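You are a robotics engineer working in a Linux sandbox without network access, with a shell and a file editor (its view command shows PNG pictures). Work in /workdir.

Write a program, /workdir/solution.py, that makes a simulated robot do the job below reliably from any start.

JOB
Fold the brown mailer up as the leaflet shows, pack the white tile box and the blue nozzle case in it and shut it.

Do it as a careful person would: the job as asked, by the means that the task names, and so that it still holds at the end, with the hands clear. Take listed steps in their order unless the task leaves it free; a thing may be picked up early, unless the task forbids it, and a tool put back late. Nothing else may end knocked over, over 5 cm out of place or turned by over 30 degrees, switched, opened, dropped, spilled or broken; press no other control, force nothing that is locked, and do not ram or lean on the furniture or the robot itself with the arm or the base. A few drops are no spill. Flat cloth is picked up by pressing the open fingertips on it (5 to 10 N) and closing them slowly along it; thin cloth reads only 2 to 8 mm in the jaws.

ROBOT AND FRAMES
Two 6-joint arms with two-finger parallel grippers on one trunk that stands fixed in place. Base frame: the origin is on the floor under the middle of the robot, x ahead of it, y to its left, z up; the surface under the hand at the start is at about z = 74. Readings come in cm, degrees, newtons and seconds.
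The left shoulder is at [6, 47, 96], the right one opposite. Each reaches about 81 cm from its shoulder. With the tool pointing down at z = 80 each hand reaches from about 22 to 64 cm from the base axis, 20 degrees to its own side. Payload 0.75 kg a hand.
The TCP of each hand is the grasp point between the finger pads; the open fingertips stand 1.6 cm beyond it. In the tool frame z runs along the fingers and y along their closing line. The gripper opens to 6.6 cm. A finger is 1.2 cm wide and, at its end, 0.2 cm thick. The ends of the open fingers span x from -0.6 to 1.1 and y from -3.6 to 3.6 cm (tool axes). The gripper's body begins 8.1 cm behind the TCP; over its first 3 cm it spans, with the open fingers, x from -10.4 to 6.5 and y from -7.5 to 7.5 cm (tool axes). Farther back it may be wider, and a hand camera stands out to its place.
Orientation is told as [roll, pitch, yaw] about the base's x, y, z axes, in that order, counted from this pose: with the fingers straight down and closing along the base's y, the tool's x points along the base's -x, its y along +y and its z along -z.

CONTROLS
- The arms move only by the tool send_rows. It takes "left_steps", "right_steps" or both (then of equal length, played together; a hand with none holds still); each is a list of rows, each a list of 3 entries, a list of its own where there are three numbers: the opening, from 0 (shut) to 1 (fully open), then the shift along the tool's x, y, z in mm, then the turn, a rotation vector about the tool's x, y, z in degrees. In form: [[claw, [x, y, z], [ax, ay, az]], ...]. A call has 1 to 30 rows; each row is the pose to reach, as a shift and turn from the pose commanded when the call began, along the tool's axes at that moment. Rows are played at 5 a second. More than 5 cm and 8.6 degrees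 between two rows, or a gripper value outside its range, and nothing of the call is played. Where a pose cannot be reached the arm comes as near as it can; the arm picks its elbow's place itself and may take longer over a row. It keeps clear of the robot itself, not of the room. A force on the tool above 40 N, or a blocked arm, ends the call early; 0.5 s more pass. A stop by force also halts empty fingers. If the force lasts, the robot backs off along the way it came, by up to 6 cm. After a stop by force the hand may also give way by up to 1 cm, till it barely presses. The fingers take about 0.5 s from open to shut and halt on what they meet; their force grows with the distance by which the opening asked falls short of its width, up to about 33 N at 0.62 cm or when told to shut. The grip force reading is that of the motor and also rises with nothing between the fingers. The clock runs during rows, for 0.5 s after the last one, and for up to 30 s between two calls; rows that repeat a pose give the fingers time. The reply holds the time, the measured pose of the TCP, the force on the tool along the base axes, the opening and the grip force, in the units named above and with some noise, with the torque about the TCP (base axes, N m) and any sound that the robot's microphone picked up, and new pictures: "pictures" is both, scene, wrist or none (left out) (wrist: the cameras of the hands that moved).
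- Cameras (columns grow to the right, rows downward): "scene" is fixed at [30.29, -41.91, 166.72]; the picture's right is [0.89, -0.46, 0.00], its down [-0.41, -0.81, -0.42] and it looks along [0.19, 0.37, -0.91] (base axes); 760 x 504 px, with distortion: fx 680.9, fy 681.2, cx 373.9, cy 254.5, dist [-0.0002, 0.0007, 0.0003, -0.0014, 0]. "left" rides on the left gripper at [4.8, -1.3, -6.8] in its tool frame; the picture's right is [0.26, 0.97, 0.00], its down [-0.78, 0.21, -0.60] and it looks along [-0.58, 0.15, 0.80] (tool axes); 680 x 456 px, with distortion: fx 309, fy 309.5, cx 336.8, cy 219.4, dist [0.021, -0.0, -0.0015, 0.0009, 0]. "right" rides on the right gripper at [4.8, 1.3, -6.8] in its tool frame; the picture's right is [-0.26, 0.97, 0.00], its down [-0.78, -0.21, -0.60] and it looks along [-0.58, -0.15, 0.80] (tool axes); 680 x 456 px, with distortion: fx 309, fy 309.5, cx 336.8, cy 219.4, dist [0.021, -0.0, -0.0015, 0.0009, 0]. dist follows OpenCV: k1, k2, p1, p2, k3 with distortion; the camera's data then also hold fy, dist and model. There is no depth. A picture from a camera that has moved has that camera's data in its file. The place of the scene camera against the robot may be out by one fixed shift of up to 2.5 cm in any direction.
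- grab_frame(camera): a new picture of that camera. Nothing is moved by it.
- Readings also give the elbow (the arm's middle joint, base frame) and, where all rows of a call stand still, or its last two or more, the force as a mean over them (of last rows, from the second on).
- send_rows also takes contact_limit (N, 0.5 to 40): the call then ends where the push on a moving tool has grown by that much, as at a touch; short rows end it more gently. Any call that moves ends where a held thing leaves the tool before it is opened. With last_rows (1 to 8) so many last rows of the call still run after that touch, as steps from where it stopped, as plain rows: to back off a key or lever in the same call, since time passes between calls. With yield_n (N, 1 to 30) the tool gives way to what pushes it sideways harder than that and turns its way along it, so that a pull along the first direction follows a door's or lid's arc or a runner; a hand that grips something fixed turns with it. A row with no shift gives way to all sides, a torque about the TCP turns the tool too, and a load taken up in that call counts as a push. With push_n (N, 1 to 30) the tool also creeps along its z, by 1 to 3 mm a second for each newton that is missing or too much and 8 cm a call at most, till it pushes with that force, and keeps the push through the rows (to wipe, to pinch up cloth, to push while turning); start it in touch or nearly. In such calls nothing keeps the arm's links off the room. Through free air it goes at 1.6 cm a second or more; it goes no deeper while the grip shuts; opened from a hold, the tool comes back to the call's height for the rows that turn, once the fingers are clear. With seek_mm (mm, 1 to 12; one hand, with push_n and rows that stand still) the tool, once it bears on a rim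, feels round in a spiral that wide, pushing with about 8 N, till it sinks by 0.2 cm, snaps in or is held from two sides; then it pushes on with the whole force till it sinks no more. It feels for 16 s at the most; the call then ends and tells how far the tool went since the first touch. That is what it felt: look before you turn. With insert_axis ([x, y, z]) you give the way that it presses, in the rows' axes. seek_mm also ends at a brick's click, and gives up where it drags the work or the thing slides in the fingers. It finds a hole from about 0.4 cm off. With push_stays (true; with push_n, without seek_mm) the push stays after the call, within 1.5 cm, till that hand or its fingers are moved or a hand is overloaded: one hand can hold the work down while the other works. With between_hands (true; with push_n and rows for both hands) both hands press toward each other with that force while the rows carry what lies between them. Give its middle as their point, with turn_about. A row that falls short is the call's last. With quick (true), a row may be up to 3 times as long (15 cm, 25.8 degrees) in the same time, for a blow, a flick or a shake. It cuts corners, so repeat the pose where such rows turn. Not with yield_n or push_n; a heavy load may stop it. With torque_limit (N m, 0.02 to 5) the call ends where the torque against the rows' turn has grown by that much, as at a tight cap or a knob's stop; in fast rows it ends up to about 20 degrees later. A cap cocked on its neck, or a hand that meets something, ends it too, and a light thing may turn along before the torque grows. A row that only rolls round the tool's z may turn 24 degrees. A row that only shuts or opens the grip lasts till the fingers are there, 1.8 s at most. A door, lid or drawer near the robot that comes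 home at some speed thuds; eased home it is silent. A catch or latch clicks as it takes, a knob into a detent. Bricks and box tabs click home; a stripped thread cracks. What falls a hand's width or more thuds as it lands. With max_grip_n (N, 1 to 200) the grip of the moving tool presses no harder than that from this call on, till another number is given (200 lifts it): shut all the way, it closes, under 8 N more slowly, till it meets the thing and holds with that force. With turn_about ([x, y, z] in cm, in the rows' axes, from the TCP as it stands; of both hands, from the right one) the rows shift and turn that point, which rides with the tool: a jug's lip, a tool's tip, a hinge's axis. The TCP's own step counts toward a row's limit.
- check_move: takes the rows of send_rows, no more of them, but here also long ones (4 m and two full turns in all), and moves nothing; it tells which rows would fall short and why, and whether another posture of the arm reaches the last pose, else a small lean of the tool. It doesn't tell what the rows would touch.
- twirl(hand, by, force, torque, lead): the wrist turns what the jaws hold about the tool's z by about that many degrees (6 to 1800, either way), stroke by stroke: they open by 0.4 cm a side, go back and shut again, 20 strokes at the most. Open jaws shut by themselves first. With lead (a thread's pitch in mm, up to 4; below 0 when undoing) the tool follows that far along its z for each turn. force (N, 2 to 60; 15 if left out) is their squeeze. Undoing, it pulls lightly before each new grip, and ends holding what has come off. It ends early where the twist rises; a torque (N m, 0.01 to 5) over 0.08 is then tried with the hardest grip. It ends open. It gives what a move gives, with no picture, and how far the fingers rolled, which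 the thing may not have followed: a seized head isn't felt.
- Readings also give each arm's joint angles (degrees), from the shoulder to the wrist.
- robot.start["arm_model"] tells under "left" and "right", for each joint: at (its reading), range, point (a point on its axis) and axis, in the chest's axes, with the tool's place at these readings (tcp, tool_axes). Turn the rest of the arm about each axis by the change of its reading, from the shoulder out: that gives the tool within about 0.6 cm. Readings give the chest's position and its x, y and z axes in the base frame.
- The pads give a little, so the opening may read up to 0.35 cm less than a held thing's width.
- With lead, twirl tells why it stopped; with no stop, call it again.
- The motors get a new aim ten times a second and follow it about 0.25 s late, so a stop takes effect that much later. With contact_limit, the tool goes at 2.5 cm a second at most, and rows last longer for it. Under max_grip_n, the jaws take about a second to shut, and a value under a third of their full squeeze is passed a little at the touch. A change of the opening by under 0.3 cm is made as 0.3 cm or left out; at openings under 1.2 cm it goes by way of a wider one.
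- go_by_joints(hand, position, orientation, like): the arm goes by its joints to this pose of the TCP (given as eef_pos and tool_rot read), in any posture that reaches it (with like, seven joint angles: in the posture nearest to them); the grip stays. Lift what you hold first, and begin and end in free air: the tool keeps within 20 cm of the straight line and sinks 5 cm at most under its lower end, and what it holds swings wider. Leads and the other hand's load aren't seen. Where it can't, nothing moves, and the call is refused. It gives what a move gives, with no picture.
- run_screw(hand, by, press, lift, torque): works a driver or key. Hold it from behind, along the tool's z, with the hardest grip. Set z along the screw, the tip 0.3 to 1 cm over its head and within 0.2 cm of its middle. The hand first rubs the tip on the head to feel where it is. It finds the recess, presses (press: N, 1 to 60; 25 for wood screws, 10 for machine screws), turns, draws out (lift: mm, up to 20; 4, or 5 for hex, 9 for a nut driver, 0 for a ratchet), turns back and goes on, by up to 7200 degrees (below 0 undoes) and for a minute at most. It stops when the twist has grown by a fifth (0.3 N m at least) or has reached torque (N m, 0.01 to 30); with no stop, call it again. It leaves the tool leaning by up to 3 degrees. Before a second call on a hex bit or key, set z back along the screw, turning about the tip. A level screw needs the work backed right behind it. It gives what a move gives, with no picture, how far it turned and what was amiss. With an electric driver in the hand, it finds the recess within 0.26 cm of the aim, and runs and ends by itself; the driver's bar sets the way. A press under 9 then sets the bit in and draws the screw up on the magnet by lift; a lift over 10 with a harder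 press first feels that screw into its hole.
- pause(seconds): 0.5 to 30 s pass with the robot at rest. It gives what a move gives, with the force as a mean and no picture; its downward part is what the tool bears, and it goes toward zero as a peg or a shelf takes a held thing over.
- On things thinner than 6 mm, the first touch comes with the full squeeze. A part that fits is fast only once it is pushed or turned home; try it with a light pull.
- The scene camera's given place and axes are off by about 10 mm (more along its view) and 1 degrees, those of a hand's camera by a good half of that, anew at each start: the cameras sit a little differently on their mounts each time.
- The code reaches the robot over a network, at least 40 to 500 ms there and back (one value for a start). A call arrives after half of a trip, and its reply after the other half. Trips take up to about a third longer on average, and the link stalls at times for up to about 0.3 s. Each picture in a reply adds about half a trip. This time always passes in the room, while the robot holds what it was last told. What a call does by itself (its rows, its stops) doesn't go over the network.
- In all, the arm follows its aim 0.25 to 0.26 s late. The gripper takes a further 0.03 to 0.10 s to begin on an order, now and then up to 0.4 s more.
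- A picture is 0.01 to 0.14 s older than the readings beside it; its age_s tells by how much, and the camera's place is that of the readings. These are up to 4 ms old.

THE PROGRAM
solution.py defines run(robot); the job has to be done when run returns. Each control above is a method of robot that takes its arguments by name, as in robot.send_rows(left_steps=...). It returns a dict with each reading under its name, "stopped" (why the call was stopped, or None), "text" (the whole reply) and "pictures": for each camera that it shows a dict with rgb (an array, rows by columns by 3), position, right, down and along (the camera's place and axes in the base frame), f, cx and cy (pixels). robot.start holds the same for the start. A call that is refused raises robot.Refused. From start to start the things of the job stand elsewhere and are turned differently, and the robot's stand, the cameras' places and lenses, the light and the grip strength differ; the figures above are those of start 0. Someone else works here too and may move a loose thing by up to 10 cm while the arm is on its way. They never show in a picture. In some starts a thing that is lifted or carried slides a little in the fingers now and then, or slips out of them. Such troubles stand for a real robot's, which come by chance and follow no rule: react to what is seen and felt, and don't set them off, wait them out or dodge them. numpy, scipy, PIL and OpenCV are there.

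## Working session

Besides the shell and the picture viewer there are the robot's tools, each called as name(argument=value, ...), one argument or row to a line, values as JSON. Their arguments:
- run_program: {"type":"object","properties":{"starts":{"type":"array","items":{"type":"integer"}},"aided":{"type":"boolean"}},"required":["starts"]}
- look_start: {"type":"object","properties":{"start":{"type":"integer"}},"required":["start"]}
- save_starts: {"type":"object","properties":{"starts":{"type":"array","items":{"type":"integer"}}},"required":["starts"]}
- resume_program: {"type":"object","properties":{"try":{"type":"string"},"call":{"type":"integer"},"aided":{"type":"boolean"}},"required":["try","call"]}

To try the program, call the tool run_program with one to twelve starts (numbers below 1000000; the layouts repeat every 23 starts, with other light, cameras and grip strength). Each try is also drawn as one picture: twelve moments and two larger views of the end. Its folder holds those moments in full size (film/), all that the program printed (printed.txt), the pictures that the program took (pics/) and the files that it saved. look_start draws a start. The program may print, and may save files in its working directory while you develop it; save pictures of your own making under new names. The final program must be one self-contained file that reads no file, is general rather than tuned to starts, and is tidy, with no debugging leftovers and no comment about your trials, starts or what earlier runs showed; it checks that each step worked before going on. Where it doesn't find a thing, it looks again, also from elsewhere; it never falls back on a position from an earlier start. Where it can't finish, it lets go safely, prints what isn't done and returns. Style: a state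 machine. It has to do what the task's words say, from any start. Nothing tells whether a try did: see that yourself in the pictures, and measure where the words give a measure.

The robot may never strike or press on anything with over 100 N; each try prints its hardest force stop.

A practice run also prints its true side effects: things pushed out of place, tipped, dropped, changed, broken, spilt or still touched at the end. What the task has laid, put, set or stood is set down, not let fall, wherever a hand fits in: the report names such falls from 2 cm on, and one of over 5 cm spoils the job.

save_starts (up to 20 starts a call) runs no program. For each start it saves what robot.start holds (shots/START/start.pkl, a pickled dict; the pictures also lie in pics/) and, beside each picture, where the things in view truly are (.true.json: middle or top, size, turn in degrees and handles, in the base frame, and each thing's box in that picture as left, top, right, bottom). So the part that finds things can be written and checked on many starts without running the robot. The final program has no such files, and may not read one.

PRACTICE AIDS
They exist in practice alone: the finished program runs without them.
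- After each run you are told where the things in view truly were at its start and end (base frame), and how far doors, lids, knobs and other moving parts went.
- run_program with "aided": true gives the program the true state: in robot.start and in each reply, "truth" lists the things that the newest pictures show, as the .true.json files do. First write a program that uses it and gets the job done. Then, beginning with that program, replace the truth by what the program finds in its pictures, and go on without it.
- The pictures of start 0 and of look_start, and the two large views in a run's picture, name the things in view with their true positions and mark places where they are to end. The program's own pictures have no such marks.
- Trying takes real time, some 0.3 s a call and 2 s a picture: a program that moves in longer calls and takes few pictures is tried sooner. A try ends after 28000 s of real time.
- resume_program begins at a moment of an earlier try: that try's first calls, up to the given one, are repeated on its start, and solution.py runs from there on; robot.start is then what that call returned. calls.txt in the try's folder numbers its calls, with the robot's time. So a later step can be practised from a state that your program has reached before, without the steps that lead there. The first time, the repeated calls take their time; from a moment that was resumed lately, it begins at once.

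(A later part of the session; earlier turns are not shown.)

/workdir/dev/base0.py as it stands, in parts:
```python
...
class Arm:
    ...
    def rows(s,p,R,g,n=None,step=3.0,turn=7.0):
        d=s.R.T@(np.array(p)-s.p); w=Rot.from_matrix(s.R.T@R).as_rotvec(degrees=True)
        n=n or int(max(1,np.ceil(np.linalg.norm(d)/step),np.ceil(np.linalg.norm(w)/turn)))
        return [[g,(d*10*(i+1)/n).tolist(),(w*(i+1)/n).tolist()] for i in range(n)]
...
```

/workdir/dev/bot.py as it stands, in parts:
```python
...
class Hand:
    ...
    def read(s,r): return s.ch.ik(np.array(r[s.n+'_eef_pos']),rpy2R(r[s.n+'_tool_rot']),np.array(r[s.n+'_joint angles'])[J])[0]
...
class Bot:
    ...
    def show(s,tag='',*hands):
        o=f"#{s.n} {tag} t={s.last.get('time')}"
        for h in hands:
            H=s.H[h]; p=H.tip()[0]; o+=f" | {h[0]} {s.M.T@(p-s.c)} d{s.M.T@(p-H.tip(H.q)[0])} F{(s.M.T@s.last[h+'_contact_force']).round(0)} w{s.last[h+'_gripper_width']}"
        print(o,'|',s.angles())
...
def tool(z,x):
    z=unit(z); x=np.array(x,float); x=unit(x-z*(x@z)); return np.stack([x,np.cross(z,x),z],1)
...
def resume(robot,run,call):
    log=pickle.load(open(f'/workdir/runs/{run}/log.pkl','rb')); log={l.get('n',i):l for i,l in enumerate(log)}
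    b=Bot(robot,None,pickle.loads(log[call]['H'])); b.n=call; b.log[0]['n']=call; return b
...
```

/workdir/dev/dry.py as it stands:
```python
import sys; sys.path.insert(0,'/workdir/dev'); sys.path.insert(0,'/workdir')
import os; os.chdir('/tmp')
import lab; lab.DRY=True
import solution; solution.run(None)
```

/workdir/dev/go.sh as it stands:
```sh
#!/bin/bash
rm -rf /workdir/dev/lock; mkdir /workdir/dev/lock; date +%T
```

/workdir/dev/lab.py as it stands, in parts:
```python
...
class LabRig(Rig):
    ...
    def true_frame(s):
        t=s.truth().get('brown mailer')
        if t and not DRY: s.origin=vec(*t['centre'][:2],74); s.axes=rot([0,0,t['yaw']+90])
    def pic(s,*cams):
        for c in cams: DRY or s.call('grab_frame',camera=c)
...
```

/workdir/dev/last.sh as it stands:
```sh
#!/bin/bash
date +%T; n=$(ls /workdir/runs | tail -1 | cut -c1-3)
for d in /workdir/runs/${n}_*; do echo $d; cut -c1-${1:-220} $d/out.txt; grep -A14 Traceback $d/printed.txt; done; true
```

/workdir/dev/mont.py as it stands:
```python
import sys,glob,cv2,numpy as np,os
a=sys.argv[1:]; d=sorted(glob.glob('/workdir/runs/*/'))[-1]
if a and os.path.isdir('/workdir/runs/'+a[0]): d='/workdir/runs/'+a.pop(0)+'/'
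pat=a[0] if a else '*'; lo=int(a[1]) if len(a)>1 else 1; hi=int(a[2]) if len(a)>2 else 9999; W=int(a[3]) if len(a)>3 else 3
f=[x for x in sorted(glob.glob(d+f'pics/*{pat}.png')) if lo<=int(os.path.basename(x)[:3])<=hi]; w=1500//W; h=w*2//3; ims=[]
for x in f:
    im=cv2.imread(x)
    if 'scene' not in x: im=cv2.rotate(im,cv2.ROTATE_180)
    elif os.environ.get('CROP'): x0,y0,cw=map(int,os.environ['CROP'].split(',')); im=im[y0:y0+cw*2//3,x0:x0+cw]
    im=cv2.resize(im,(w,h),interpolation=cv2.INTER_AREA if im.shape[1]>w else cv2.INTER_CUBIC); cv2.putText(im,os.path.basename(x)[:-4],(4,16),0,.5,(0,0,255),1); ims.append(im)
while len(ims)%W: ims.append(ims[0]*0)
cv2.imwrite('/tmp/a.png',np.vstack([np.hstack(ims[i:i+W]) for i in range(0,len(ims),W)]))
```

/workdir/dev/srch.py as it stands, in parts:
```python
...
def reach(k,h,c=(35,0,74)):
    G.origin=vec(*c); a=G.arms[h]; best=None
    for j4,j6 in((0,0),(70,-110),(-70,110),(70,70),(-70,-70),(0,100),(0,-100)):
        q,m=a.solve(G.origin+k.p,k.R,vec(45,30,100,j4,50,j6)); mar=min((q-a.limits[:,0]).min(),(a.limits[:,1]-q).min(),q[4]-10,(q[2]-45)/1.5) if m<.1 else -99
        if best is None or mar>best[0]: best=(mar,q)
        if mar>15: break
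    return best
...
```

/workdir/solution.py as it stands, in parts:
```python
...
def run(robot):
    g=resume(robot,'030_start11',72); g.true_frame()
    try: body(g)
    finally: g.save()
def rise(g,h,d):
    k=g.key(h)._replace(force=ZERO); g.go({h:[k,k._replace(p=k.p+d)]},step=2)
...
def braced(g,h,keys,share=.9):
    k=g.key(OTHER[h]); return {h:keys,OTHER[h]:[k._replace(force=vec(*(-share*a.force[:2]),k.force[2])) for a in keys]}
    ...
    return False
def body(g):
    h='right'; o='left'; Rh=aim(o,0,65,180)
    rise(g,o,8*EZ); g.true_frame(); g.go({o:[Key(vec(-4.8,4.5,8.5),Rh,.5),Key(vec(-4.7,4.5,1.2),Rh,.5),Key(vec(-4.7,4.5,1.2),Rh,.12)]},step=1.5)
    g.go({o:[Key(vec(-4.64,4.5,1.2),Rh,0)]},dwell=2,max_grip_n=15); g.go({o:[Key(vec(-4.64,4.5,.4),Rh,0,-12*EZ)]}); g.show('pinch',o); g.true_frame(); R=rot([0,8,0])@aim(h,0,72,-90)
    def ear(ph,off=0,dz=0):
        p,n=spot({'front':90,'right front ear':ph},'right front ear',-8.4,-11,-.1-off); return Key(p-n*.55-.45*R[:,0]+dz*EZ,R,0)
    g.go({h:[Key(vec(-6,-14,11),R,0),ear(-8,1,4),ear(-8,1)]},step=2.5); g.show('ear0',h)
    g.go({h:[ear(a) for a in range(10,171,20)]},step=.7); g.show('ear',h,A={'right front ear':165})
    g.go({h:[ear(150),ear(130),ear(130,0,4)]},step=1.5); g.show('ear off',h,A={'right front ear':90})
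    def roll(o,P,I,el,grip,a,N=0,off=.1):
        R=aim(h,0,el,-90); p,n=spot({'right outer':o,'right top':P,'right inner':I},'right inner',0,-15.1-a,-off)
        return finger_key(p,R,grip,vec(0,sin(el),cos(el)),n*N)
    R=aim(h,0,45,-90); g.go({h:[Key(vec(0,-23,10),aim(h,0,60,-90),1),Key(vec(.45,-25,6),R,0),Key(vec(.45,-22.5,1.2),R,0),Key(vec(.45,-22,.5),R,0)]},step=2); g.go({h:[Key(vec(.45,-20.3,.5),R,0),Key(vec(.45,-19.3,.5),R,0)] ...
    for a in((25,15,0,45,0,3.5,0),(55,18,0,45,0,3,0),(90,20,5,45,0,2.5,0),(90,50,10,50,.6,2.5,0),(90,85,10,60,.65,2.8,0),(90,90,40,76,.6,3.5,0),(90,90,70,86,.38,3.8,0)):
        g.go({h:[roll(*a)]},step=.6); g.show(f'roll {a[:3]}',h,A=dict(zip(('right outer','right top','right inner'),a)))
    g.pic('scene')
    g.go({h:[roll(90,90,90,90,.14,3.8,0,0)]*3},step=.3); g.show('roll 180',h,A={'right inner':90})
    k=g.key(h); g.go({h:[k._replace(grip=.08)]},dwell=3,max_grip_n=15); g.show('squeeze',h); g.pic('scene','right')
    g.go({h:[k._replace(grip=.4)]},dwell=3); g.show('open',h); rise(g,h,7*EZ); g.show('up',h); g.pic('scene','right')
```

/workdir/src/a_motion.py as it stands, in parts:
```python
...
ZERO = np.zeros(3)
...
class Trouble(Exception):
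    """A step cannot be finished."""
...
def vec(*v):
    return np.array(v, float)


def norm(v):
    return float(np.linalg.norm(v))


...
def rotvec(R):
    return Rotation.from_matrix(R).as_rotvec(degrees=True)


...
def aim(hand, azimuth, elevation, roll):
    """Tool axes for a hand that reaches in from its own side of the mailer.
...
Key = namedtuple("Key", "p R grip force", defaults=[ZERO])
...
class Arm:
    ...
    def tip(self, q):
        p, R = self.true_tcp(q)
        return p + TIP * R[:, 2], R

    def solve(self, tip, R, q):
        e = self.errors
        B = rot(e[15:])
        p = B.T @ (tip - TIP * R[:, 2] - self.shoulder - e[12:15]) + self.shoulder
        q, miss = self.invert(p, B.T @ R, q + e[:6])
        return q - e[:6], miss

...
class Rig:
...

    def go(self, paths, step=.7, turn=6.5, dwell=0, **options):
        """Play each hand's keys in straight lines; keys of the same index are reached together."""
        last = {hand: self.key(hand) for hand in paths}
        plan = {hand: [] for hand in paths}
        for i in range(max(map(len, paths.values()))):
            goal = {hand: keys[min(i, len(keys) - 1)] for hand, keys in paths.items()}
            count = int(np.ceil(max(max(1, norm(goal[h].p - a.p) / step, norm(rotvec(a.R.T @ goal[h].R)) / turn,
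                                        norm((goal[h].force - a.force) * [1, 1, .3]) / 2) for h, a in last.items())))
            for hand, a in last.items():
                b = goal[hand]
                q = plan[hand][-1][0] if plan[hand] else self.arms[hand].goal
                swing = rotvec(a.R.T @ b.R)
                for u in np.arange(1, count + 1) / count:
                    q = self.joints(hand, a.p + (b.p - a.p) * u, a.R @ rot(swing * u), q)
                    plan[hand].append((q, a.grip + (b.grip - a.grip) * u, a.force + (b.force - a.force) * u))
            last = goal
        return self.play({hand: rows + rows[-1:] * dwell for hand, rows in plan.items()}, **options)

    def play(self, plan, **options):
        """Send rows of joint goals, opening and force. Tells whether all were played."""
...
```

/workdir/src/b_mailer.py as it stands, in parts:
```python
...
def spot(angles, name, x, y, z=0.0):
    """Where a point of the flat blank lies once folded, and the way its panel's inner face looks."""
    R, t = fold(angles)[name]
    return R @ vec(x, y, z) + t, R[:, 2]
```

```bash
cd /workdir; dev/last.sh 200
```

```text
10:36:44
/workdir/runs/031_start11
#76 pinch t=179.7 |l[-4.6  4.6  0.9] d[0.  0.1 0.5] F[-6  8 28] w0.23 |box[37.6, 6.1] 5 B=46 rBE=46 F=90 lFE=-22 rP=12 rFE=-4
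#77 ear0 t=182.2 |r[ -6.4 -11.    4.2] d[ 0.  -0.3  0.3] F[1 1 5] w0.0 |box[37.6, 6.1] 5 B=46 rBE=46 F=89 lFE=-21 rP=12 rFE=-4
#78 ear t=187.1 |r[-2.4 -5.5  3.9] d[ 0.5 -0.3  0. ] F[ 8  7 -1] w0.0 |box[37.6, 6.1] 5 B=46 rBE=46 F=89 lFE=-21 rP=12 rFE=156
#79 ear off t=189.0 |r[-1.4 -6.8  7.7] d[-0.  -0.1 -0.1] F[ 2  2 -7] w0.0 |box[37.6, 6.1] 5 B=46 rBE=46 F=89 lFE=-20 rP=12 rFE=81
#81 under t=195.3 |r[  1.8 -20.9   0.6] d[ 1.3 -1.6  0.1] F[ -8 -13   7] w0.0 |box[37.9, 6.5] 8 B=46 rBE=46 F=89 lFE=-16 rP=10 rFE=81
#82 roll (25, 15, 0) t=198.0 |r[  0.9 -17.3   5.4] d[ 0.4 -0.1  0.2] F[ 1 -1 -9] w0.0 |box[38.0, 6.5] 8 B=46 rBE=46 F=90 lFE=-15 rP=34 rI=13 rO=12 rFE=81
#83 roll (55, 18, 0) t=200.8 |r[  0.6 -13.2   8.6] d[ 0.1 -0.1  0. ] F[ 1 -1 -8] w0.0 |box[38.0, 6.5] 8 B=45 rBE=47 F=89 lFE=-14 rP=38 rI=13 rO=40 rFE=83
#84 roll (90, 20, 5) t=203.7 |r[ 0.6 -7.5  9.4] d[ 0.2 -0.2  0.2] F[-8 -8  5] w0.0 |box[38.0, 6.5] 8 B=41 rBE=81 F=89 lFE=-14 rP=33 rI=10 rO=80 rFE=88
#85 roll (90, 50, 10) t=205.5 |r[ 0.6 -7.   7.6] d[0.2 0.3 0.7] F[-7 -7  7] w4.02 |box[38.0, 6.5] 8 B=41 rBE=87 F=89 lFE=-14 rP=41 rI=13 rO=87 rFE=89
#86 roll (90, 85, 10) t=207.0 |r[ 0.7 -6.3  7.1] d[0.2 0.4 1.9] F[-14 -16  20] w4.25 |box[38.0, 6.5] 8 B=41 rBE=91 F=89 lFE=-14 rP=49 rI=12 rO=91 rFE=106
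#87 roll (90, 90, 40) t=209.0 |r[ 1.1 -6.7  4.4] d[0.6 0.  0.7] F[ -9 -10   5] w3.98 |box[38.2, 6.7] 9 B=41 rBE=87 F=89 lFE=-12 rP=92 rI=28 rO=87 rFE=95
#88 roll (90, 90, 70) t=210.8 |r[ 0.5 -7.   3.2] d[0.1 0.4 0.6] F[-10 -11   3] w2.54 |box[38.1, 6.7] 9 B=41 rBE=88 F=89 lFE=-13 rP=99 rI=54 rO=89 rFE=89
#90 roll 180 t=213.3 |r[ 0.4 -7.2  3.1] d[-0.   0.8  0.7] F[ -9 -11   3] w1.87 |box[38.1, 6.6] 8 B=41 rBE=88? F=89 lFE=-15 rP=99? rI=62 rO=89 rFE=89
#91 squeeze t=215.1 |r[ 0.4 -7.2  3.1] d[-0.1  0.7  0.7] F[ -8 -11   4] w1.87 |box[38.1, 6.6] 8 B=41 rBE=88? F=89 lFE=-15 rP=99? rI=62 rO=89 rFE=89
#94 open t=218.5 |r[ 0.4 -7.1  3.1] d[-0.1  0.9  0.7] F[7 9 0] w2.69 |box[38.1, 6.6] 8 B=41 rBE=88 F=89 lFE=-15? rP=97 rI=56 rO=89 rFE=89
#95 up t=220.4 |r[ 0.2 -7.9  9.2] d[-0.2  0.1 -0.2] F[ 3  3 -7] w2.69 |box[38.0, 6.5] 8 B=41 rBE=54 F=89 lFE=-15? rP=57 rI=34 rO=48 rFE=84
```

```bash
cd /workdir; ls runs/031_start11/pics | tail -5; CROP=230,150,360 python3 dev/mont.py '*' 89 97 3
```

```text
127_right.png
130_scene.json
130_scene.png
131_right.json
131_right.pngTraceback (most recent call last):
  File "/workdir/dev/mont.py", line 12, in <module>
    cv2.imwrite('/tmp/a.png',np.vstack([np.hstack(ims[i:i+W]) for i in range(0,len(ims),W)]))
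                             ~~~~~~~~~^^^^^^^^^^^^^^^^^^^^^^^^^^^^^^^^^^^^^^^^^^^^^^^^^^^^^^
    return _nx.concatenate(arrs, 0, dtype=dtype, casting=casting)
           ~~~~~~~~~~~~~~~^^^^^^^^^^^^^^^^^^^^^^^^^^^^^^^^^^^^^^^
ValueError: need at least one array to concatenate
```

View /tmp/a.png

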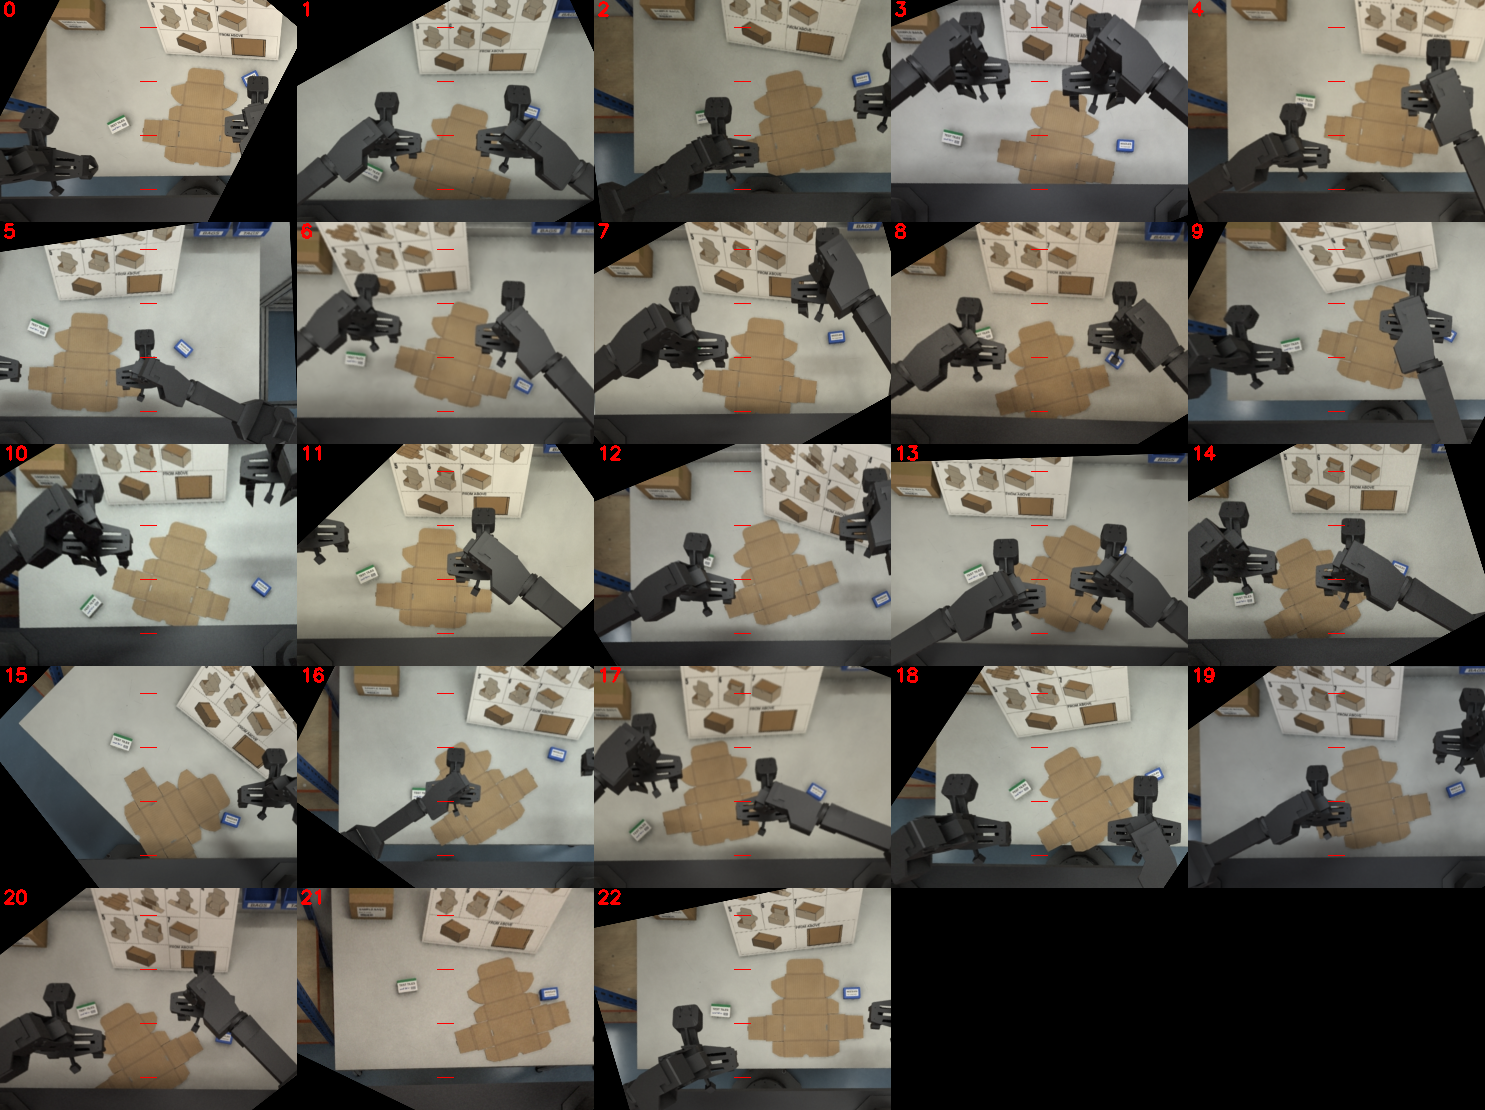

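```bash
cd /workdir; CROP=230,150,360 python3 dev/mont.py '*' 120 140 3
```

```text
(no output)
```

View /tmp/a.png

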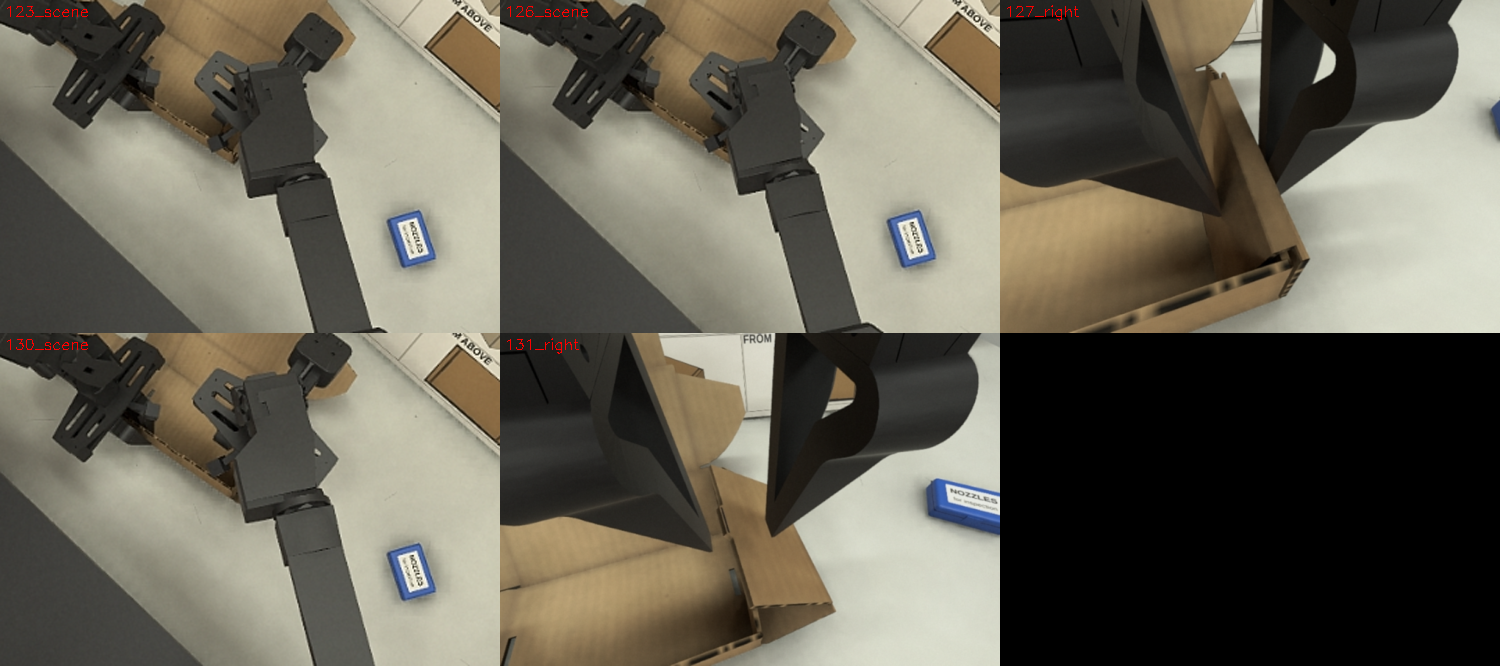

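```bash
cd /workdir; python3 - <<'EOF'
s=open('solution.py').read()
s=s[:s.index('def body(g):')].replace("resume(robot,'030_start11',72)","resume(robot,'031_start11',91)")
s+='''def body(g):
    h='right'; o='left'; k=g.key(h); p=vec(.45,-7.6,2.9)
    for el in(80,70,80,90,97):
        g.go({h:[Key(p+[0,-.3*(el>85),0],aim(h,0,el,-90),0)]},turn=3,dwell=1,max_grip_n=25); g.show(f'el {el}',h)
    g.pic('right')
    g.go({h:[Key(p+[0,-.3,-.8],aim(h,0,90,-90),0,-12*EZ)]},dwell=2,max_grip_n=12); g.show('down',h); g.pic('right')
    g.go({h:[Key(p+[0,-.3,0],aim(h,0,90,-90),.45)]},dwell=2); g.show('open',h); rise(g,h,7*EZ); g.show('up',h); g.pic('right')
'''
open('solution.py','w').write(s)
EOF
dev/go.sh
```

```text
10:37:40
```

resume_program(
  try="031_start11",
  call=91,
  aided=true,
)

```text
start 11: the program ran to its end; ended at 233 s after 11 calls; force stops 0; side effects: lab mailer front is still touched; lab mailer left front ear is still touched; picture: runs/032_start11/film.png
truly, at the start (base frame, cm): brown mailer middle [32.0, 5.1, 74.1], turned -94.0 degrees; white tile box middle [40.5, 28.8, 74.8], turned -66.0 degrees; brown mailer inside top [32.4, 5.1, 74.3], turned -94.0 degrees; blue nozzle case middle [42.2, -24.0, 74.9], turned -121.0 degrees; brown mailer right inner wall middle [30.8, -13.0, 74.1], turned to -0.0 degrees (shut 90.0, open 0.0); brown mailer right wall top middle [31.0, -9.7, 74.1], turned to -0.0 degrees (shut 90.0, open 0.0); brown mailer left inner wall middle [33.2, 23.1, 74.1], turned to -0.0 degrees (shut 90.0, open 0.0); brown mailer right outer wall middle [31.2, -6.3, 74.1], turned to -0.0 degrees (shut 90.0, open 0.0); brown mailer right back ear middle [38.9, -5.4, 74.1], turned to 0.0 degrees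 (shut 90.0, open 0.0); brown mailer left wall top middle [33.0, 19.8, 74.1], turned to -0.0 degrees (shut 90.0, open 0.0); brown mailer left back ear middle [40.2, 14.6, 74.1], turned to 0.0 degrees (shut 90.0, open 0.0); brown mailer left outer wall middle [32.8, 16.5, 74.1], turned to -0.0 degrees (shut 90.0, open 0.0); brown mailer right front ear middle [23.8, -4.4, 74.1], turned to -0.0 degrees (shut 90.0, open 0.0); brown mailer left lid wing middle [47.8, 13.5, 74.1], turned to 0.0 degrees (shut 90.0, open 0.0); brown mailer right lid wing middle [46.5, -5.3, 74.1], turned to 0.0 degrees (shut 90.0, open 0.0); brown mailer back wall middle [39.7, 4.6, 74.1], turned to -0.0 degrees (shut 90.0, open 0.0)
truly, at the end (base frame, cm): brown mailer middle [38.5, 7.0, 74.2], turned -79.0 degrees; white tile box middle [41.5, 29.5, 74.8], turned -58.0 degrees; brown mailer inside top [38.9, 7.0, 74.3], turned -79.0 degrees; blue nozzle case middle [42.4, -23.9, 74.9], turned -121.0 degrees; brown mailer front wall middle [33.9, 6.1, 77.2], turned to 89.2 degrees (shut 90.0, open 0.0); brown mailer right wall top middle [40.1, -0.9, 80.2], turned to 91.2 degrees (shut 90.0, open 0.0); brown mailer left outer wall middle [36.3, 18.2, 74.2], turned to 0.8 degrees (shut 90.0, open 0.0); brown mailer right inner wall middle [40.0, -0.5, 77.3], turned to 88.1 degrees (shut 90.0, open 0.0); brown mailer right outer wall middle [40.1, -1.2, 77.2], turned to 89.5 degrees (shut 90.0, open 0.0); brown mailer right front ear middle [37.4, -1.4, 77.1], turned to 89.4 degrees (shut 90.0, open 0.0); brown mailer right back ear middle [45.5, 0.1, 77.6], turned to 89.0 degrees (shut 90.0, open 0.0); brown mailer left wall top middle [35.7, 21.5, 74.2], turned to 0.1 degrees (shut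 90.0, open 0.0); brown mailer left back ear middle [43.3, 18.1, 76.1], turned to 0.0 degrees (shut 90.0, open 0.0); brown mailer back wall middle [45.3, 8.3, 76.2], turned to 41.2 degrees (shut 90.0, open 0.0); brown mailer left inner wall middle [35.0, 24.7, 74.3], turned to 0.1 degrees (shut 90.0, open 0.0); brown mailer right lid wing middle [52.7, 0.2, 81.1], turned to 1.2 degrees (shut 90.0, open 0.0)
truly, parts that move: brown mailer right inner wall turns from 90 (shut) to 0 (open) degrees: -0 at the start, -0 to 120.1 on the way, 88.1 at the end; brown mailer right wall top turns from 90 (shut) to 0 (open) degrees: -0 at the start, -0 to 98.7 on the way, 91.2 at the end; brown mailer left inner wall turns from 90 (shut) to 0 (open) degrees: -0 at the start, -0 to 0.1 on the way, 0.1 at the end; brown mailer right outer wall turns from 90 (shut) to 0 (open) degrees: -0 at the start, -0 to 90.9 on the way, 89.5 at the end; brown mailer right back ear turns from 90 (shut) to 0 (open) degrees: 0 at the start, 0 to 90.7 on the way, 89 at the end; brown mailer left wall top turns from 90 (shut) to 0 (open) degrees: -0 at the start, -0 to 0.1 on the way, 0.1 at the end; brown mailer left back ear turns from 90 (shut) to 0 (open) degrees: 0 at the start, 0 to 0 on the way, 0 at the end; brown mailer left outer wall turns from 90 (shut) to 0 (open) degrees: -0 at the start, -0 to 1.4 on the way, 0.8 at the end
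```

```bash
cd /workdir; dev/last.sh 200
```

```text
10:43:58
/workdir/runs/032_start11
#92 el 80 t=217.6 |r[ 0.1 -7.7  3.2] d[-0.4 -0.1  0.3] F[6 6 3] w1.21 |box[38.4, 6.9] 10 B=41 rBE=89 F=89 lFE=-11 rP=72 rI=102 rO=89 rFE=89
#93 el 70 t=219.5 |r[ 0.1 -7.6  3.4] d[-0.4 -0.   0.5] F[8 8 5] w1.52 |box[38.4, 6.9] 10 B=41 rBE=89 F=89 lFE=-10 rP=49 rI=120 rO=90 rFE=89
#94 el 80 t=221.4 |r[ 0.1 -7.8  3.2] d[-0.3 -0.2  0.3] F[-17 -17  10] w1.01 |box[38.4, 6.9] 10 B=41 rBE=89 F=89 lFE=-11 rP=71 rI=109 rO=90 rFE=89
  !! 95 ['heard: click']
#95 el 90 t=223.4 |r[ 0.2 -7.9  3.1] d[-0.3  0.   0.2] F[-17 -18   4] w0.86 |box[38.4, 6.9] 10 B=41 rBE=90 F=89 lFE=-11 rP=84 rI=96 rO=90 rFE=90
#96 el 97 t=225.1 |r[ 0.4 -7.8  3. ] d[-0.   0.1  0.1] F[-19 -22   6] w0.94 |box[38.5, 7.0] 11 B=41 rBE=90 F=89 lFE=-9 rP=93 rI=88 rO=90 rFE=90
#98 down t=227.5 |r[ 0.5 -7.8  2.9] d[0.  0.1 0.8] F[ 8  8 17] w0.94 |box[38.5, 7.0] 11 B=41 rBE=90 F=89 lFE=-9 rP=93 rI=87 rO=90 rFE=90
#100 open t=229.8 |r[ 0.2 -8.1  2.5] d[-0.3 -0.2 -0.4] F[ 0  0 -6] w3.0 |box[38.5, 7.0] 11 B=41 rBE=89 F=89 lFE=-10 rP=91 rI=88 rO=90 rFE=89
#101 up t=231.8 |r[ 0.4 -7.9  9.7] d[-0.  -0.  -0.2] F[ 3  2 -6] w3.0 |box[38.5, 7.0] 11 B=41 rBE=89 F=89 lFE=-10 rP=91 rI=88 rO=90 rFE=89
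```

```bash
cd /workdir; python3 - <<'EOF'
s=open('solution.py').read()
s=s[:s.index('def body(g):')].replace("resume(robot,'031_start11',91)","resume(robot,'032_start11',101)")
s+='''def body(g):
    h='right'; o='left'; R=aim(h,20,42,0)
    def wall(th,off,N=0,y=-6.8):
        p,n=spot({'back':th},'back',9.4,y,-off); return Key(p-.45*R[:,0],R,0,n*N)
    k=wall(41,1.6,0,-10.5); g.go({h:[Key(vec(3,-15,11),aim(h,10,60,-45),0),k._replace(p=k.p+[0,-2,3]),k]},step=2.5); g.show('a',h); g.go({h:[wall(41,1.6)]},step=1); g.show('b',h)
    for a in((55,1,1.5),(70,.7,2),(82,.6,2.5),(92,.5,3.5)):
        g.go(braced(g,h,[wall(*a)]),step=.4); g.show(f'{a[0]}',h,A={'back':a[0]})
    g.pic('scene')
    g.go(braced(g,h,[wall(80,.6),wall(60,1),wall(45,1.6)]),step=.7); g.show('off',h,A={'back':45}); g.pic('scene','right')
'''
open('solution.py','w').write(s)
EOF
python3 dev/dry.py | cut -c1-220; dev/go.sh
```

```text
10:44:21Traceback (most recent call last):
  File "/workdir/dev/dry.py", line 4, in <module>
    import solution; solution.run(None)
                     ~~~~~~~~~~~~^^^^^^
  File "/workdir/solution.py", line 5, in run
    try: body(g)
         ~~~~^^^
  File "/workdir/solution.py", line 30, in body
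    k=wall(41,1.6,0,-10.5); g.go({h:[Key(vec(3,-15,11),aim(h,10,60,-45),0),k._replace(p=k.p+[0,-2,3]),k]},step=2.5); g.show('a',h); g.go({h:[wall(41,1.6)]},step=1); g.show('b',h)
                            ~~~~^^^^^^^^^^^^^^^^^^^^^^^^^^^^^^^^^^^^^^^^^^^^^^^^^^^^^^^^^^^^^^^^^^^^^^^^^^^^^^^^^^^
  File "/workdir/src/a_motion.py", line 221, in go
    q = self.joints(hand, a.p + (b.p - a.p) * u, a.R @ rot(swing * u), q)
  File "/workdir/src/a_motion.py", line 205, in joints
    raise Trouble(f"a pose is out of the {hand} arm's reach")
lab.Trouble: a pose is out of the right arm's reach
```

resume_program(
  try="032_start11",
  call=101,
  aided=true,
)

```text
start 11: the program crashed; ended at 232 s after 0 calls; force stops 0; side effects: lab mailer front is still touched; lab mailer left front ear is still touched; picture: runs/033_start11/film.png
truly, at the start (base frame, cm): brown mailer middle [32.0, 5.1, 74.1], turned -94.0 degrees; white tile box middle [40.5, 28.8, 74.8], turned -66.0 degrees; brown mailer inside top [32.4, 5.1, 74.3], turned -94.0 degrees; blue nozzle case middle [42.2, -24.0, 74.9], turned -121.0 degrees; brown mailer right inner wall middle [30.8, -13.0, 74.1], turned to -0.0 degrees (shut 90.0, open 0.0); brown mailer right wall top middle [31.0, -9.7, 74.1], turned to -0.0 degrees (shut 90.0, open 0.0); brown mailer left inner wall middle [33.2, 23.1, 74.1], turned to -0.0 degrees (shut 90.0, open 0.0); brown mailer right outer wall middle [31.2, -6.3, 74.1], turned to -0.0 degrees (shut 90.0, open 0.0); brown mailer right back ear middle [38.9, -5.4, 74.1], turned to 0.0 degrees (shut 90.0, open 0.0); brown mailer left wall top middle [33.0, 19.8, 74.1], turned to -0.0 degrees (shut 90.0, open 0.0); brown mailer left back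 ear middle [40.2, 14.6, 74.1], turned to 0.0 degrees (shut 90.0, open 0.0); brown mailer left outer wall middle [32.8, 16.5, 74.1], turned to -0.0 degrees (shut 90.0, open 0.0); brown mailer right front ear middle [23.8, -4.4, 74.1], turned to -0.0 degrees (shut 90.0, open 0.0); brown mailer left lid wing middle [47.8, 13.5, 74.1], turned to 0.0 degrees (shut 90.0, open 0.0); brown mailer right lid wing middle [46.5, -5.3, 74.1], turned to 0.0 degrees (shut 90.0, open 0.0); brown mailer back wall middle [39.7, 4.6, 74.1], turned to -0.0 degrees (shut 90.0, open 0.0)
truly, at the end (base frame, cm): brown mailer middle [38.5, 7.0, 74.2], turned -79.0 degrees; white tile box middle [41.5, 29.5, 74.8], turned -58.0 degrees; brown mailer inside top [38.9, 7.0, 74.3], turned -79.0 degrees; blue nozzle case middle [42.4, -23.9, 74.9], turned -121.0 degrees; brown mailer left front ear middle [31.7, 15.8, 77.0], turned to -9.7 degrees (shut 90.0, open 0.0); brown mailer front wall middle [33.9, 6.1, 77.2], turned to 89.2 degrees (shut 90.0, open 0.0); brown mailer right wall top middle [40.1, -0.9, 80.2], turned to 91.2 degrees (shut 90.0, open 0.0); brown mailer left outer wall middle [36.3, 18.2, 74.2], turned to 0.8 degrees (shut 90.0, open 0.0); brown mailer right inner wall middle [40.0, -0.5, 77.3], turned to 88.1 degrees (shut 90.0, open 0.0); brown mailer right outer wall middle [40.1, -1.2, 77.2], turned to 89.5 degrees (shut 90.0, open 0.0); brown mailer right front ear middle [37.4, -1.4, 77.1], turned to 89.4 degrees (shut 90.0, open 0.0); brown mailer right back ear middle [45.5, 0.2, 77.6], turned to 89.0 degrees (shut 90.0, open 0.0); brown mailer left wall top middle [35.7, 21.5, 74.2], turned to 0.1 degrees (shut 90.0, open 0.0); brown mailer left back ear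 middle [43.3, 18.1, 76.1], turned to 0.0 degrees (shut 90.0, open 0.0); brown mailer back wall middle [45.3, 8.3, 76.2], turned to 41.2 degrees (shut 90.0, open 0.0); brown mailer left inner wall middle [35.0, 24.7, 74.3], turned to 0.1 degrees (shut 90.0, open 0.0)
truly, parts that move: brown mailer right inner wall turns from 90 (shut) to 0 (open) degrees: -0 at the start, -0 to 120.1 on the way, 88.1 at the end; brown mailer right wall top turns from 90 (shut) to 0 (open) degrees: -0 at the start, -0 to 98.4 on the way, 91.2 at the end; brown mailer left inner wall turns from 90 (shut) to 0 (open) degrees: -0 at the start, -0 to 0.1 on the way, 0.1 at the end; brown mailer right outer wall turns from 90 (shut) to 0 (open) degrees: -0 at the start, -0 to 90.4 on the way, 89.5 at the end; brown mailer right back ear turns from 90 (shut) to 0 (open) degrees: 0 at the start, 0 to 90 on the way, 89 at the end; brown mailer left wall top turns from 90 (shut) to 0 (open) degrees: -0 at the start, -0 to 0.1 on the way, 0.1 at the end; brown mailer left back ear turns from 90 (shut) to 0 (open) degrees: 0 at the start, 0 to 0 on the way, 0 at the end; brown mailer left outer wall turns from 90 (shut) to 0 (open) degrees: -0 at the start, -0 to 1.4 on the way, 0.8 at the end
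Traceback (most recent call last):
  File "solution.py", line 5, in run
    try: body(g)
         ~~~~^^^
  File "solution.py", line 30, in body
    k=wall(41,1.6,0,-10.5); g.go({h:[Key(vec(3,-15,11),aim(h,10,60,-45),0),k._replace(p=k.p+[0,-2,3]),k]},step=2.5); g.show('a',h); g.go({h:[wall(41,1.6)]},step=1); g.show('b',h)
                            ~~~~^^^^^^^^^^^^^^^^^^^^^^^^^^^^^^^^^^^^^^^^^^^^^^^^^^^^^^^^^^^^^^^^^^^^^^^^^^^^^^^^^^^
  File "/workdir/src/a_motion.py", line 221, in go
    q = self.joints(hand, a.p + (b.p - a.p) * u, a.R @ rot(swing * u), q)
  File "/workdir/src/a_motion.py", line 205, in joints
    raise Trouble(f"a pose is out of the {hand} arm's reach")
lab.Trouble: a pose is out of the right arm's reach
```

```bash
cd /workdir; dev/last.sh 200
```

```text
10:47:18
/workdir/runs/033_start11
Traceback (most recent call last):
  File "solution.py", line 5, in run
    try: body(g)
         ~~~~^^^
  File "solution.py", line 30, in body
    k=wall(41,1.6,0,-10.5); g.go({h:[Key(vec(3,-15,11),aim(h,10,60,-45),0),k._replace(p=k.p+[0,-2,3]),k]},step=2.5); g.show('a',h); g.go({h:[wall(41,1.6)]},step=1); g.show('b',h)
                            ~~~~^^^^^^^^^^^^^^^^^^^^^^^^^^^^^^^^^^^^^^^^^^^^^^^^^^^^^^^^^^^^^^^^^^^^^^^^^^^^^^^^^^^
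  File "/workdir/src/a_motion.py", line 221, in go
    q = self.joints(hand, a.p + (b.p - a.p) * u, a.R @ rot(swing * u), q)
  File "/workdir/src/a_motion.py", line 205, in joints
    raise Trouble(f"a pose is out of the {hand} arm's reach")cut: /workdir/runs/033_start11/out.txt: No such file or directory
```

```bash
cd /workdir; python3 - <<'EOF'
s=open('src/a_motion.py').read()
s=s.replace('''    def go(self, paths''','''    def posture(self, hand, key):
        """Joint angles for a key with the wrist bent downward, or None if it is out of reach."""
        arm = self.arms[hand]
        for forearm, roll in ((0, 0), (70, -110), (-70, 110), (40, 110), (-40, -110)):
            q, miss = arm.solve(self.origin + self.axes @ key.p, self.axes @ key.R, vec(45, 35, 95, forearm, 50, roll))
            if miss < .1 and q[4] > 0 and q[2] > 25:
                return q
        return None

    def travel(self, paths, **options):
        """Move through free air by the joints; each hand goes through its keys at its own pace."""
        plan = {}
        for hand, keys in paths.items():
            arm, plan[hand] = self.arms[hand], []
            q = arm.goal
            for key in keys:
                end = self.posture(hand, key)
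                if end is None:
                    raise Trouble(f"a pose is out of the {hand} arm's reach")
                way = [arm.tip(q + (end - q) * u) for u in np.linspace(0, 1, 9)]
                count = int(np.ceil(8 * max(max(norm(b[0] - a[0]) / 3.8, norm(rotvec(a[1].T @ b[1])) / 7.8, .1)
                                            for a, b in zip(way, way[1:]))))
                plan[hand] += [(q + (end - q) * u, key.grip, ZERO) for u in np.arange(1, count + 1) / count]
                q = end
        count = max(map(len, plan.values()))
        return self.play({hand: rows + rows[-1:] * (count - len(rows)) for hand, rows in plan.items()}, **options)

    def go(self, paths''')
open('src/a_motion.py','w').write(s)
s=open('solution.py').read()
s=s.replace("g.go({h:[Key(vec(3,-15,11),aim(h,10,60,-45),0),k._replace(p=k.p+[0,-2,3]),k]},step=2.5)","g.travel({h:[Key(vec(3,-15,11),aim(h,10,60,-45),0),k._replace(p=k.p+[0,-2,3]),k]})").replace("aim(h,20,42,0)","aim(h,22,42,0)")
open('solution.py','w').write(s)
EOF
python3 dev/dry.py 2>&1| tail -12| cut -c1-220
```

```text
  File "/workdir/dev/dry.py", line 4, in <module>
    import solution; solution.run(None)
                     ~~~~~~~~~~~~^^^^^^
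  File "/workdir/solution.py", line 5, in run
    try: body(g)
         ~~~~^^^
  File "/workdir/solution.py", line 30, in body
    k=wall(41,1.6,0,-10.5); g.travel({h:[Key(vec(3,-15,11),aim(h,10,60,-45),0),k._replace(p=k.p+[0,-2,3]),k]}); g.show('a',h); g.go({h:[wall(41,1.6)]},step=1); g.show('b',h)
                            ~~~~~~~~^^^^^^^^^^^^^^^^^^^^^^^^^^^^^^^^^^^^^^^^^^^^^^^^^^^^^^^^^^^^^^^^^^^^^^^^^^
  File "/workdir/src/a_motion.py", line 226, in travel
    raise Trouble(f"a pose is out of the {hand} arm's reach")
lab.Trouble: a pose is out of the right arm's reach
```

```bash
cd /workdir; sed -i 's/aim(h,22,42,0)/aim(h,4,38,0)/; s/aim(h,10,60,-45)/aim(h,0,55,-45)/' solution.py; python3 dev/dry.py 2>&1| tail -12| cut -c1-220
```

```text
a t=4 apart=18.0 | r [  9.4 -10.2   2.3] q[  32   63   56   60   58 -107] 
b t=6 apart=15.0 | r [ 9.4 -6.5  2.3] q[  35   67   48   59   58 -101] tip+/B=0.2 tip-/B=0.6 f+/B=-1.1 f+/L=0.2 f+/rBE=-0.9 f+/rW=0.1 f-/B=0.1 f-/L=0.2 f-/rBE=0.4 f-/rW=-1.7
55 t=8 apart=14.0 | r [ 8.3 -6.5  3.7] q[  36   62   54   60   56 -103] tip+/B=-0.3 tip+/L=0.3 tip+/rBE=0.4 tip+/rW=0.5 tip-/B=0.2 tip-/L=0.3 tip-/rW=0.5 f+/B=-0.8 f+/L=0.0 f+/rBE=-0.9 f+/rW=-0.1 f-/B=0.0 f-/L=0.0 f-/rBE
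70 t=9 apart=13.2 | r [ 7.  -6.5  4.7] q[  36   59   60   61   55 -105] tip+/B=-0.3 tip+/L=0.3 tip+/rBE=0.2 tip+/rW=0.4 tip-/B=0.2 tip-/L=0.3 tip-/rW=0.4 f+/B=-0.6 f+/L=0.1 f+/rBE=-0.6 f+/rW=-0.4 f-/B=0.2 f-/L=0.1 f-/rBE
82 t=11 apart=12.4 | r [ 6.  -6.5  5.1] q[  37   56   64   62   54 -107] tip+/B=-0.2 tip+/L=0.1 tip+/rBE=0.1 tip+/rW=0.3 tip-/B=0.4 tip-/L=0.4 tip-/rW=0.5 f+/B=-0.4 f+/L=0.1 f+/rBE=-0.6 f+/rW=-0.7 f+/rO=0.4 f-/B=0.5 f-/L
92 t=12 apart=11.8 | r [ 5.1 -6.5  5.3] q[  37   54   68   63   53 -108] tip+/B=-0.1 tip+/L=-0.1 tip+/rBE=0.1 tip+/rW=0.2 tip+/rO=0.1 tip+/rP=0.4 tip+/rI=0.1 tip-/B=0.5 tip-/L=0.6 tip-/rO=0.4 f+/B=-0.2 f+/L=0.1 f+/rBE=-0
off t=15 apart=14.8 | r [ 9.2 -6.5  2.6] q[  35   66   49   59   58 -102] tip+/B=0.2 f+/B=-1.0 f+/L=0.3 f+/rBE=-0.9 f+/rW=-0.3 f-/B=0.2 f-/L=0.3 f-/rBE=0.5 f-/rW=-1.8
```

```bash
cd /workdir; python3 - <<'EOF'
s=open('solution.py').read()
s=s[:s.index('def body(g):')]
s+='''def body(g):
    h='left'; o='right'; R=aim(o,0,80,-90)
    g.go({o:[Key(vec(.45,-7.9,7.5),R,.4),Key(vec(.45,-8,4.5),R,.4)]},step=1.5); g.go({o:[Key(vec(.45,-8,4.5),R,0)]},dwell=2,max_grip_n=25); g.go({o:[Key(vec(.45,-8,4.5),R,0,-14*EZ)]}); g.show('hold',o)
    k=g.key(h); g.go({h:[k._replace(grip=.4,force=ZERO)]},dwell=2); rise(g,h,vec(0,3,8)); g.true_frame(); g.show('free',h)
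    def fork(th,y,grip,N=0,al=15):
        p,n=spot({'back':th},'back',16.6,y,.14); d=vec(cos(th),0,sin(th)); R=tool(-EY*cos(al)-d*sin(al),-d); return Key(p,R,grip,n*N)
    k=fork(41,15,.5); g.travel({h:[Key(vec(3,16,15),aim(h,0,45,-90),.5),k]}); g.show('a',h); g.go({h:[fork(41,6.3,.5)]},step=1.5); g.show('b',h)
    for a in((43,6.3,.15,0),(55,6.3,.15,.5),(70,6.3,.15,1),(82,6.3,.15,1.5),(92,6.3,.15,2),(97,6.3,.15,2.5)):
        g.go(braced(g,h,[fork(*a)]),step=.6); g.show(f'{a[0]}',h,A={'back':a[0]})
    g.pic('scene')
    g.go(braced(g,h,[fork(88,6.3,1),fork(75,6.3,1),fork(60,6.3,1)]),step=.7); g.show('off',h,A={'back':60}); g.pic('scene','right')
'''
open('solution.py','w').write(s)
EOF
python3 dev/dry.py 2>&1| tail -12| cut -c1-220
```

```text
hold t=5 apart=5.6 | r [ 0.4 -8.   4.5] q[51 50 61  8 61 35] tip+/rFE=-0.1 tip+/rO=0.1 tip+/rP=0.4 tip+/rI=-0.3 tip-/rFE=-0.2 tip-/rO=-0.5 tip-/rP=0.6 tip-/rI=0.2 f+/rO=-0.1 f+/rP=-0.5 f+/rI=-0.3 f-/rO=-0.3 f-/rP=-0.5 f-
free t=8 apart=7.1 | l [-5.2  7.2  8.4] q[ 44  15 120  37  29 111] 
a t=13 apart=20.2 | l [13.7 15.   8. ] q[  0  49  98  89  81 -99] 
b t=15 apart=13.5 | l [13.7  6.3  8. ] q[ 11  52  90  97  75 -94] 
43 t=16 apart=14.1 | l [13.4  6.3  8.3] q[ 11  51  91  97  74 -96] tip+/L=0.3 tip+/lW=0.3 tip-/L=0.4 tip-/lW=0.4 f+/L=0.4 f+/lW=0.3 f-/L=0.5 f-/lW=0.4
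55 t=18 apart=12.2 | l [11.5  6.3  9.9] q[  13   45  100  100   71 -110] tip+/L=0.3 tip+/lW=0.3 tip-/L=0.4 tip-/lW=0.4 f+/L=0.4 f+/lW=0.3 f-/L=0.5 f-/lW=0.4
70 t=20 apart=10.2 | l [ 8.7  6.3 11.4] q[  15   38  110  105   66 -129] tip+/L=0.3 tip+/lW=0.3 tip-/L=0.4 tip-/lW=0.4 f+/L=0.4 f+/lW=0.3 f-/L=0.5 f-/lW=0.4
82 t=22 apart=9.2 | l [ 6.3  6.3 12. ] q[  18   33  118  111   64 -145] tip+/L=0.3 tip+/lW=0.3 tip-/L=0.4 tip-/lW=0.4 f+/L=0.4 f+/lW=0.3 f-/L=0.5 f-/lW=0.4
92 t=24 apart=9.1 | l [ 4.2  6.3 12.1] q[  21   30  124  118   62 -160] tip+/L=0.3 tip+/lW=0.3 tip-/L=0.4 tip-/lW=0.4 f+/L=0.4 f+/lW=0.3 f-/L=0.5 f-/lW=0.4
97 t=25 apart=9.1 | l [ 3.2  6.3 12. ] q[  22   30  127  122   62 -168] tip+/L=0.3 tip+/lW=0.3 tip-/L=0.4 tip-/lW=0.4 f+/L=0.4 f+/lW=0.3 f-/L=0.5 f-/lW=0.4
off t=28 apart=9.8 | l [10.6  6.3 10.5] q[  14   42  103  101   69 -116] 
```

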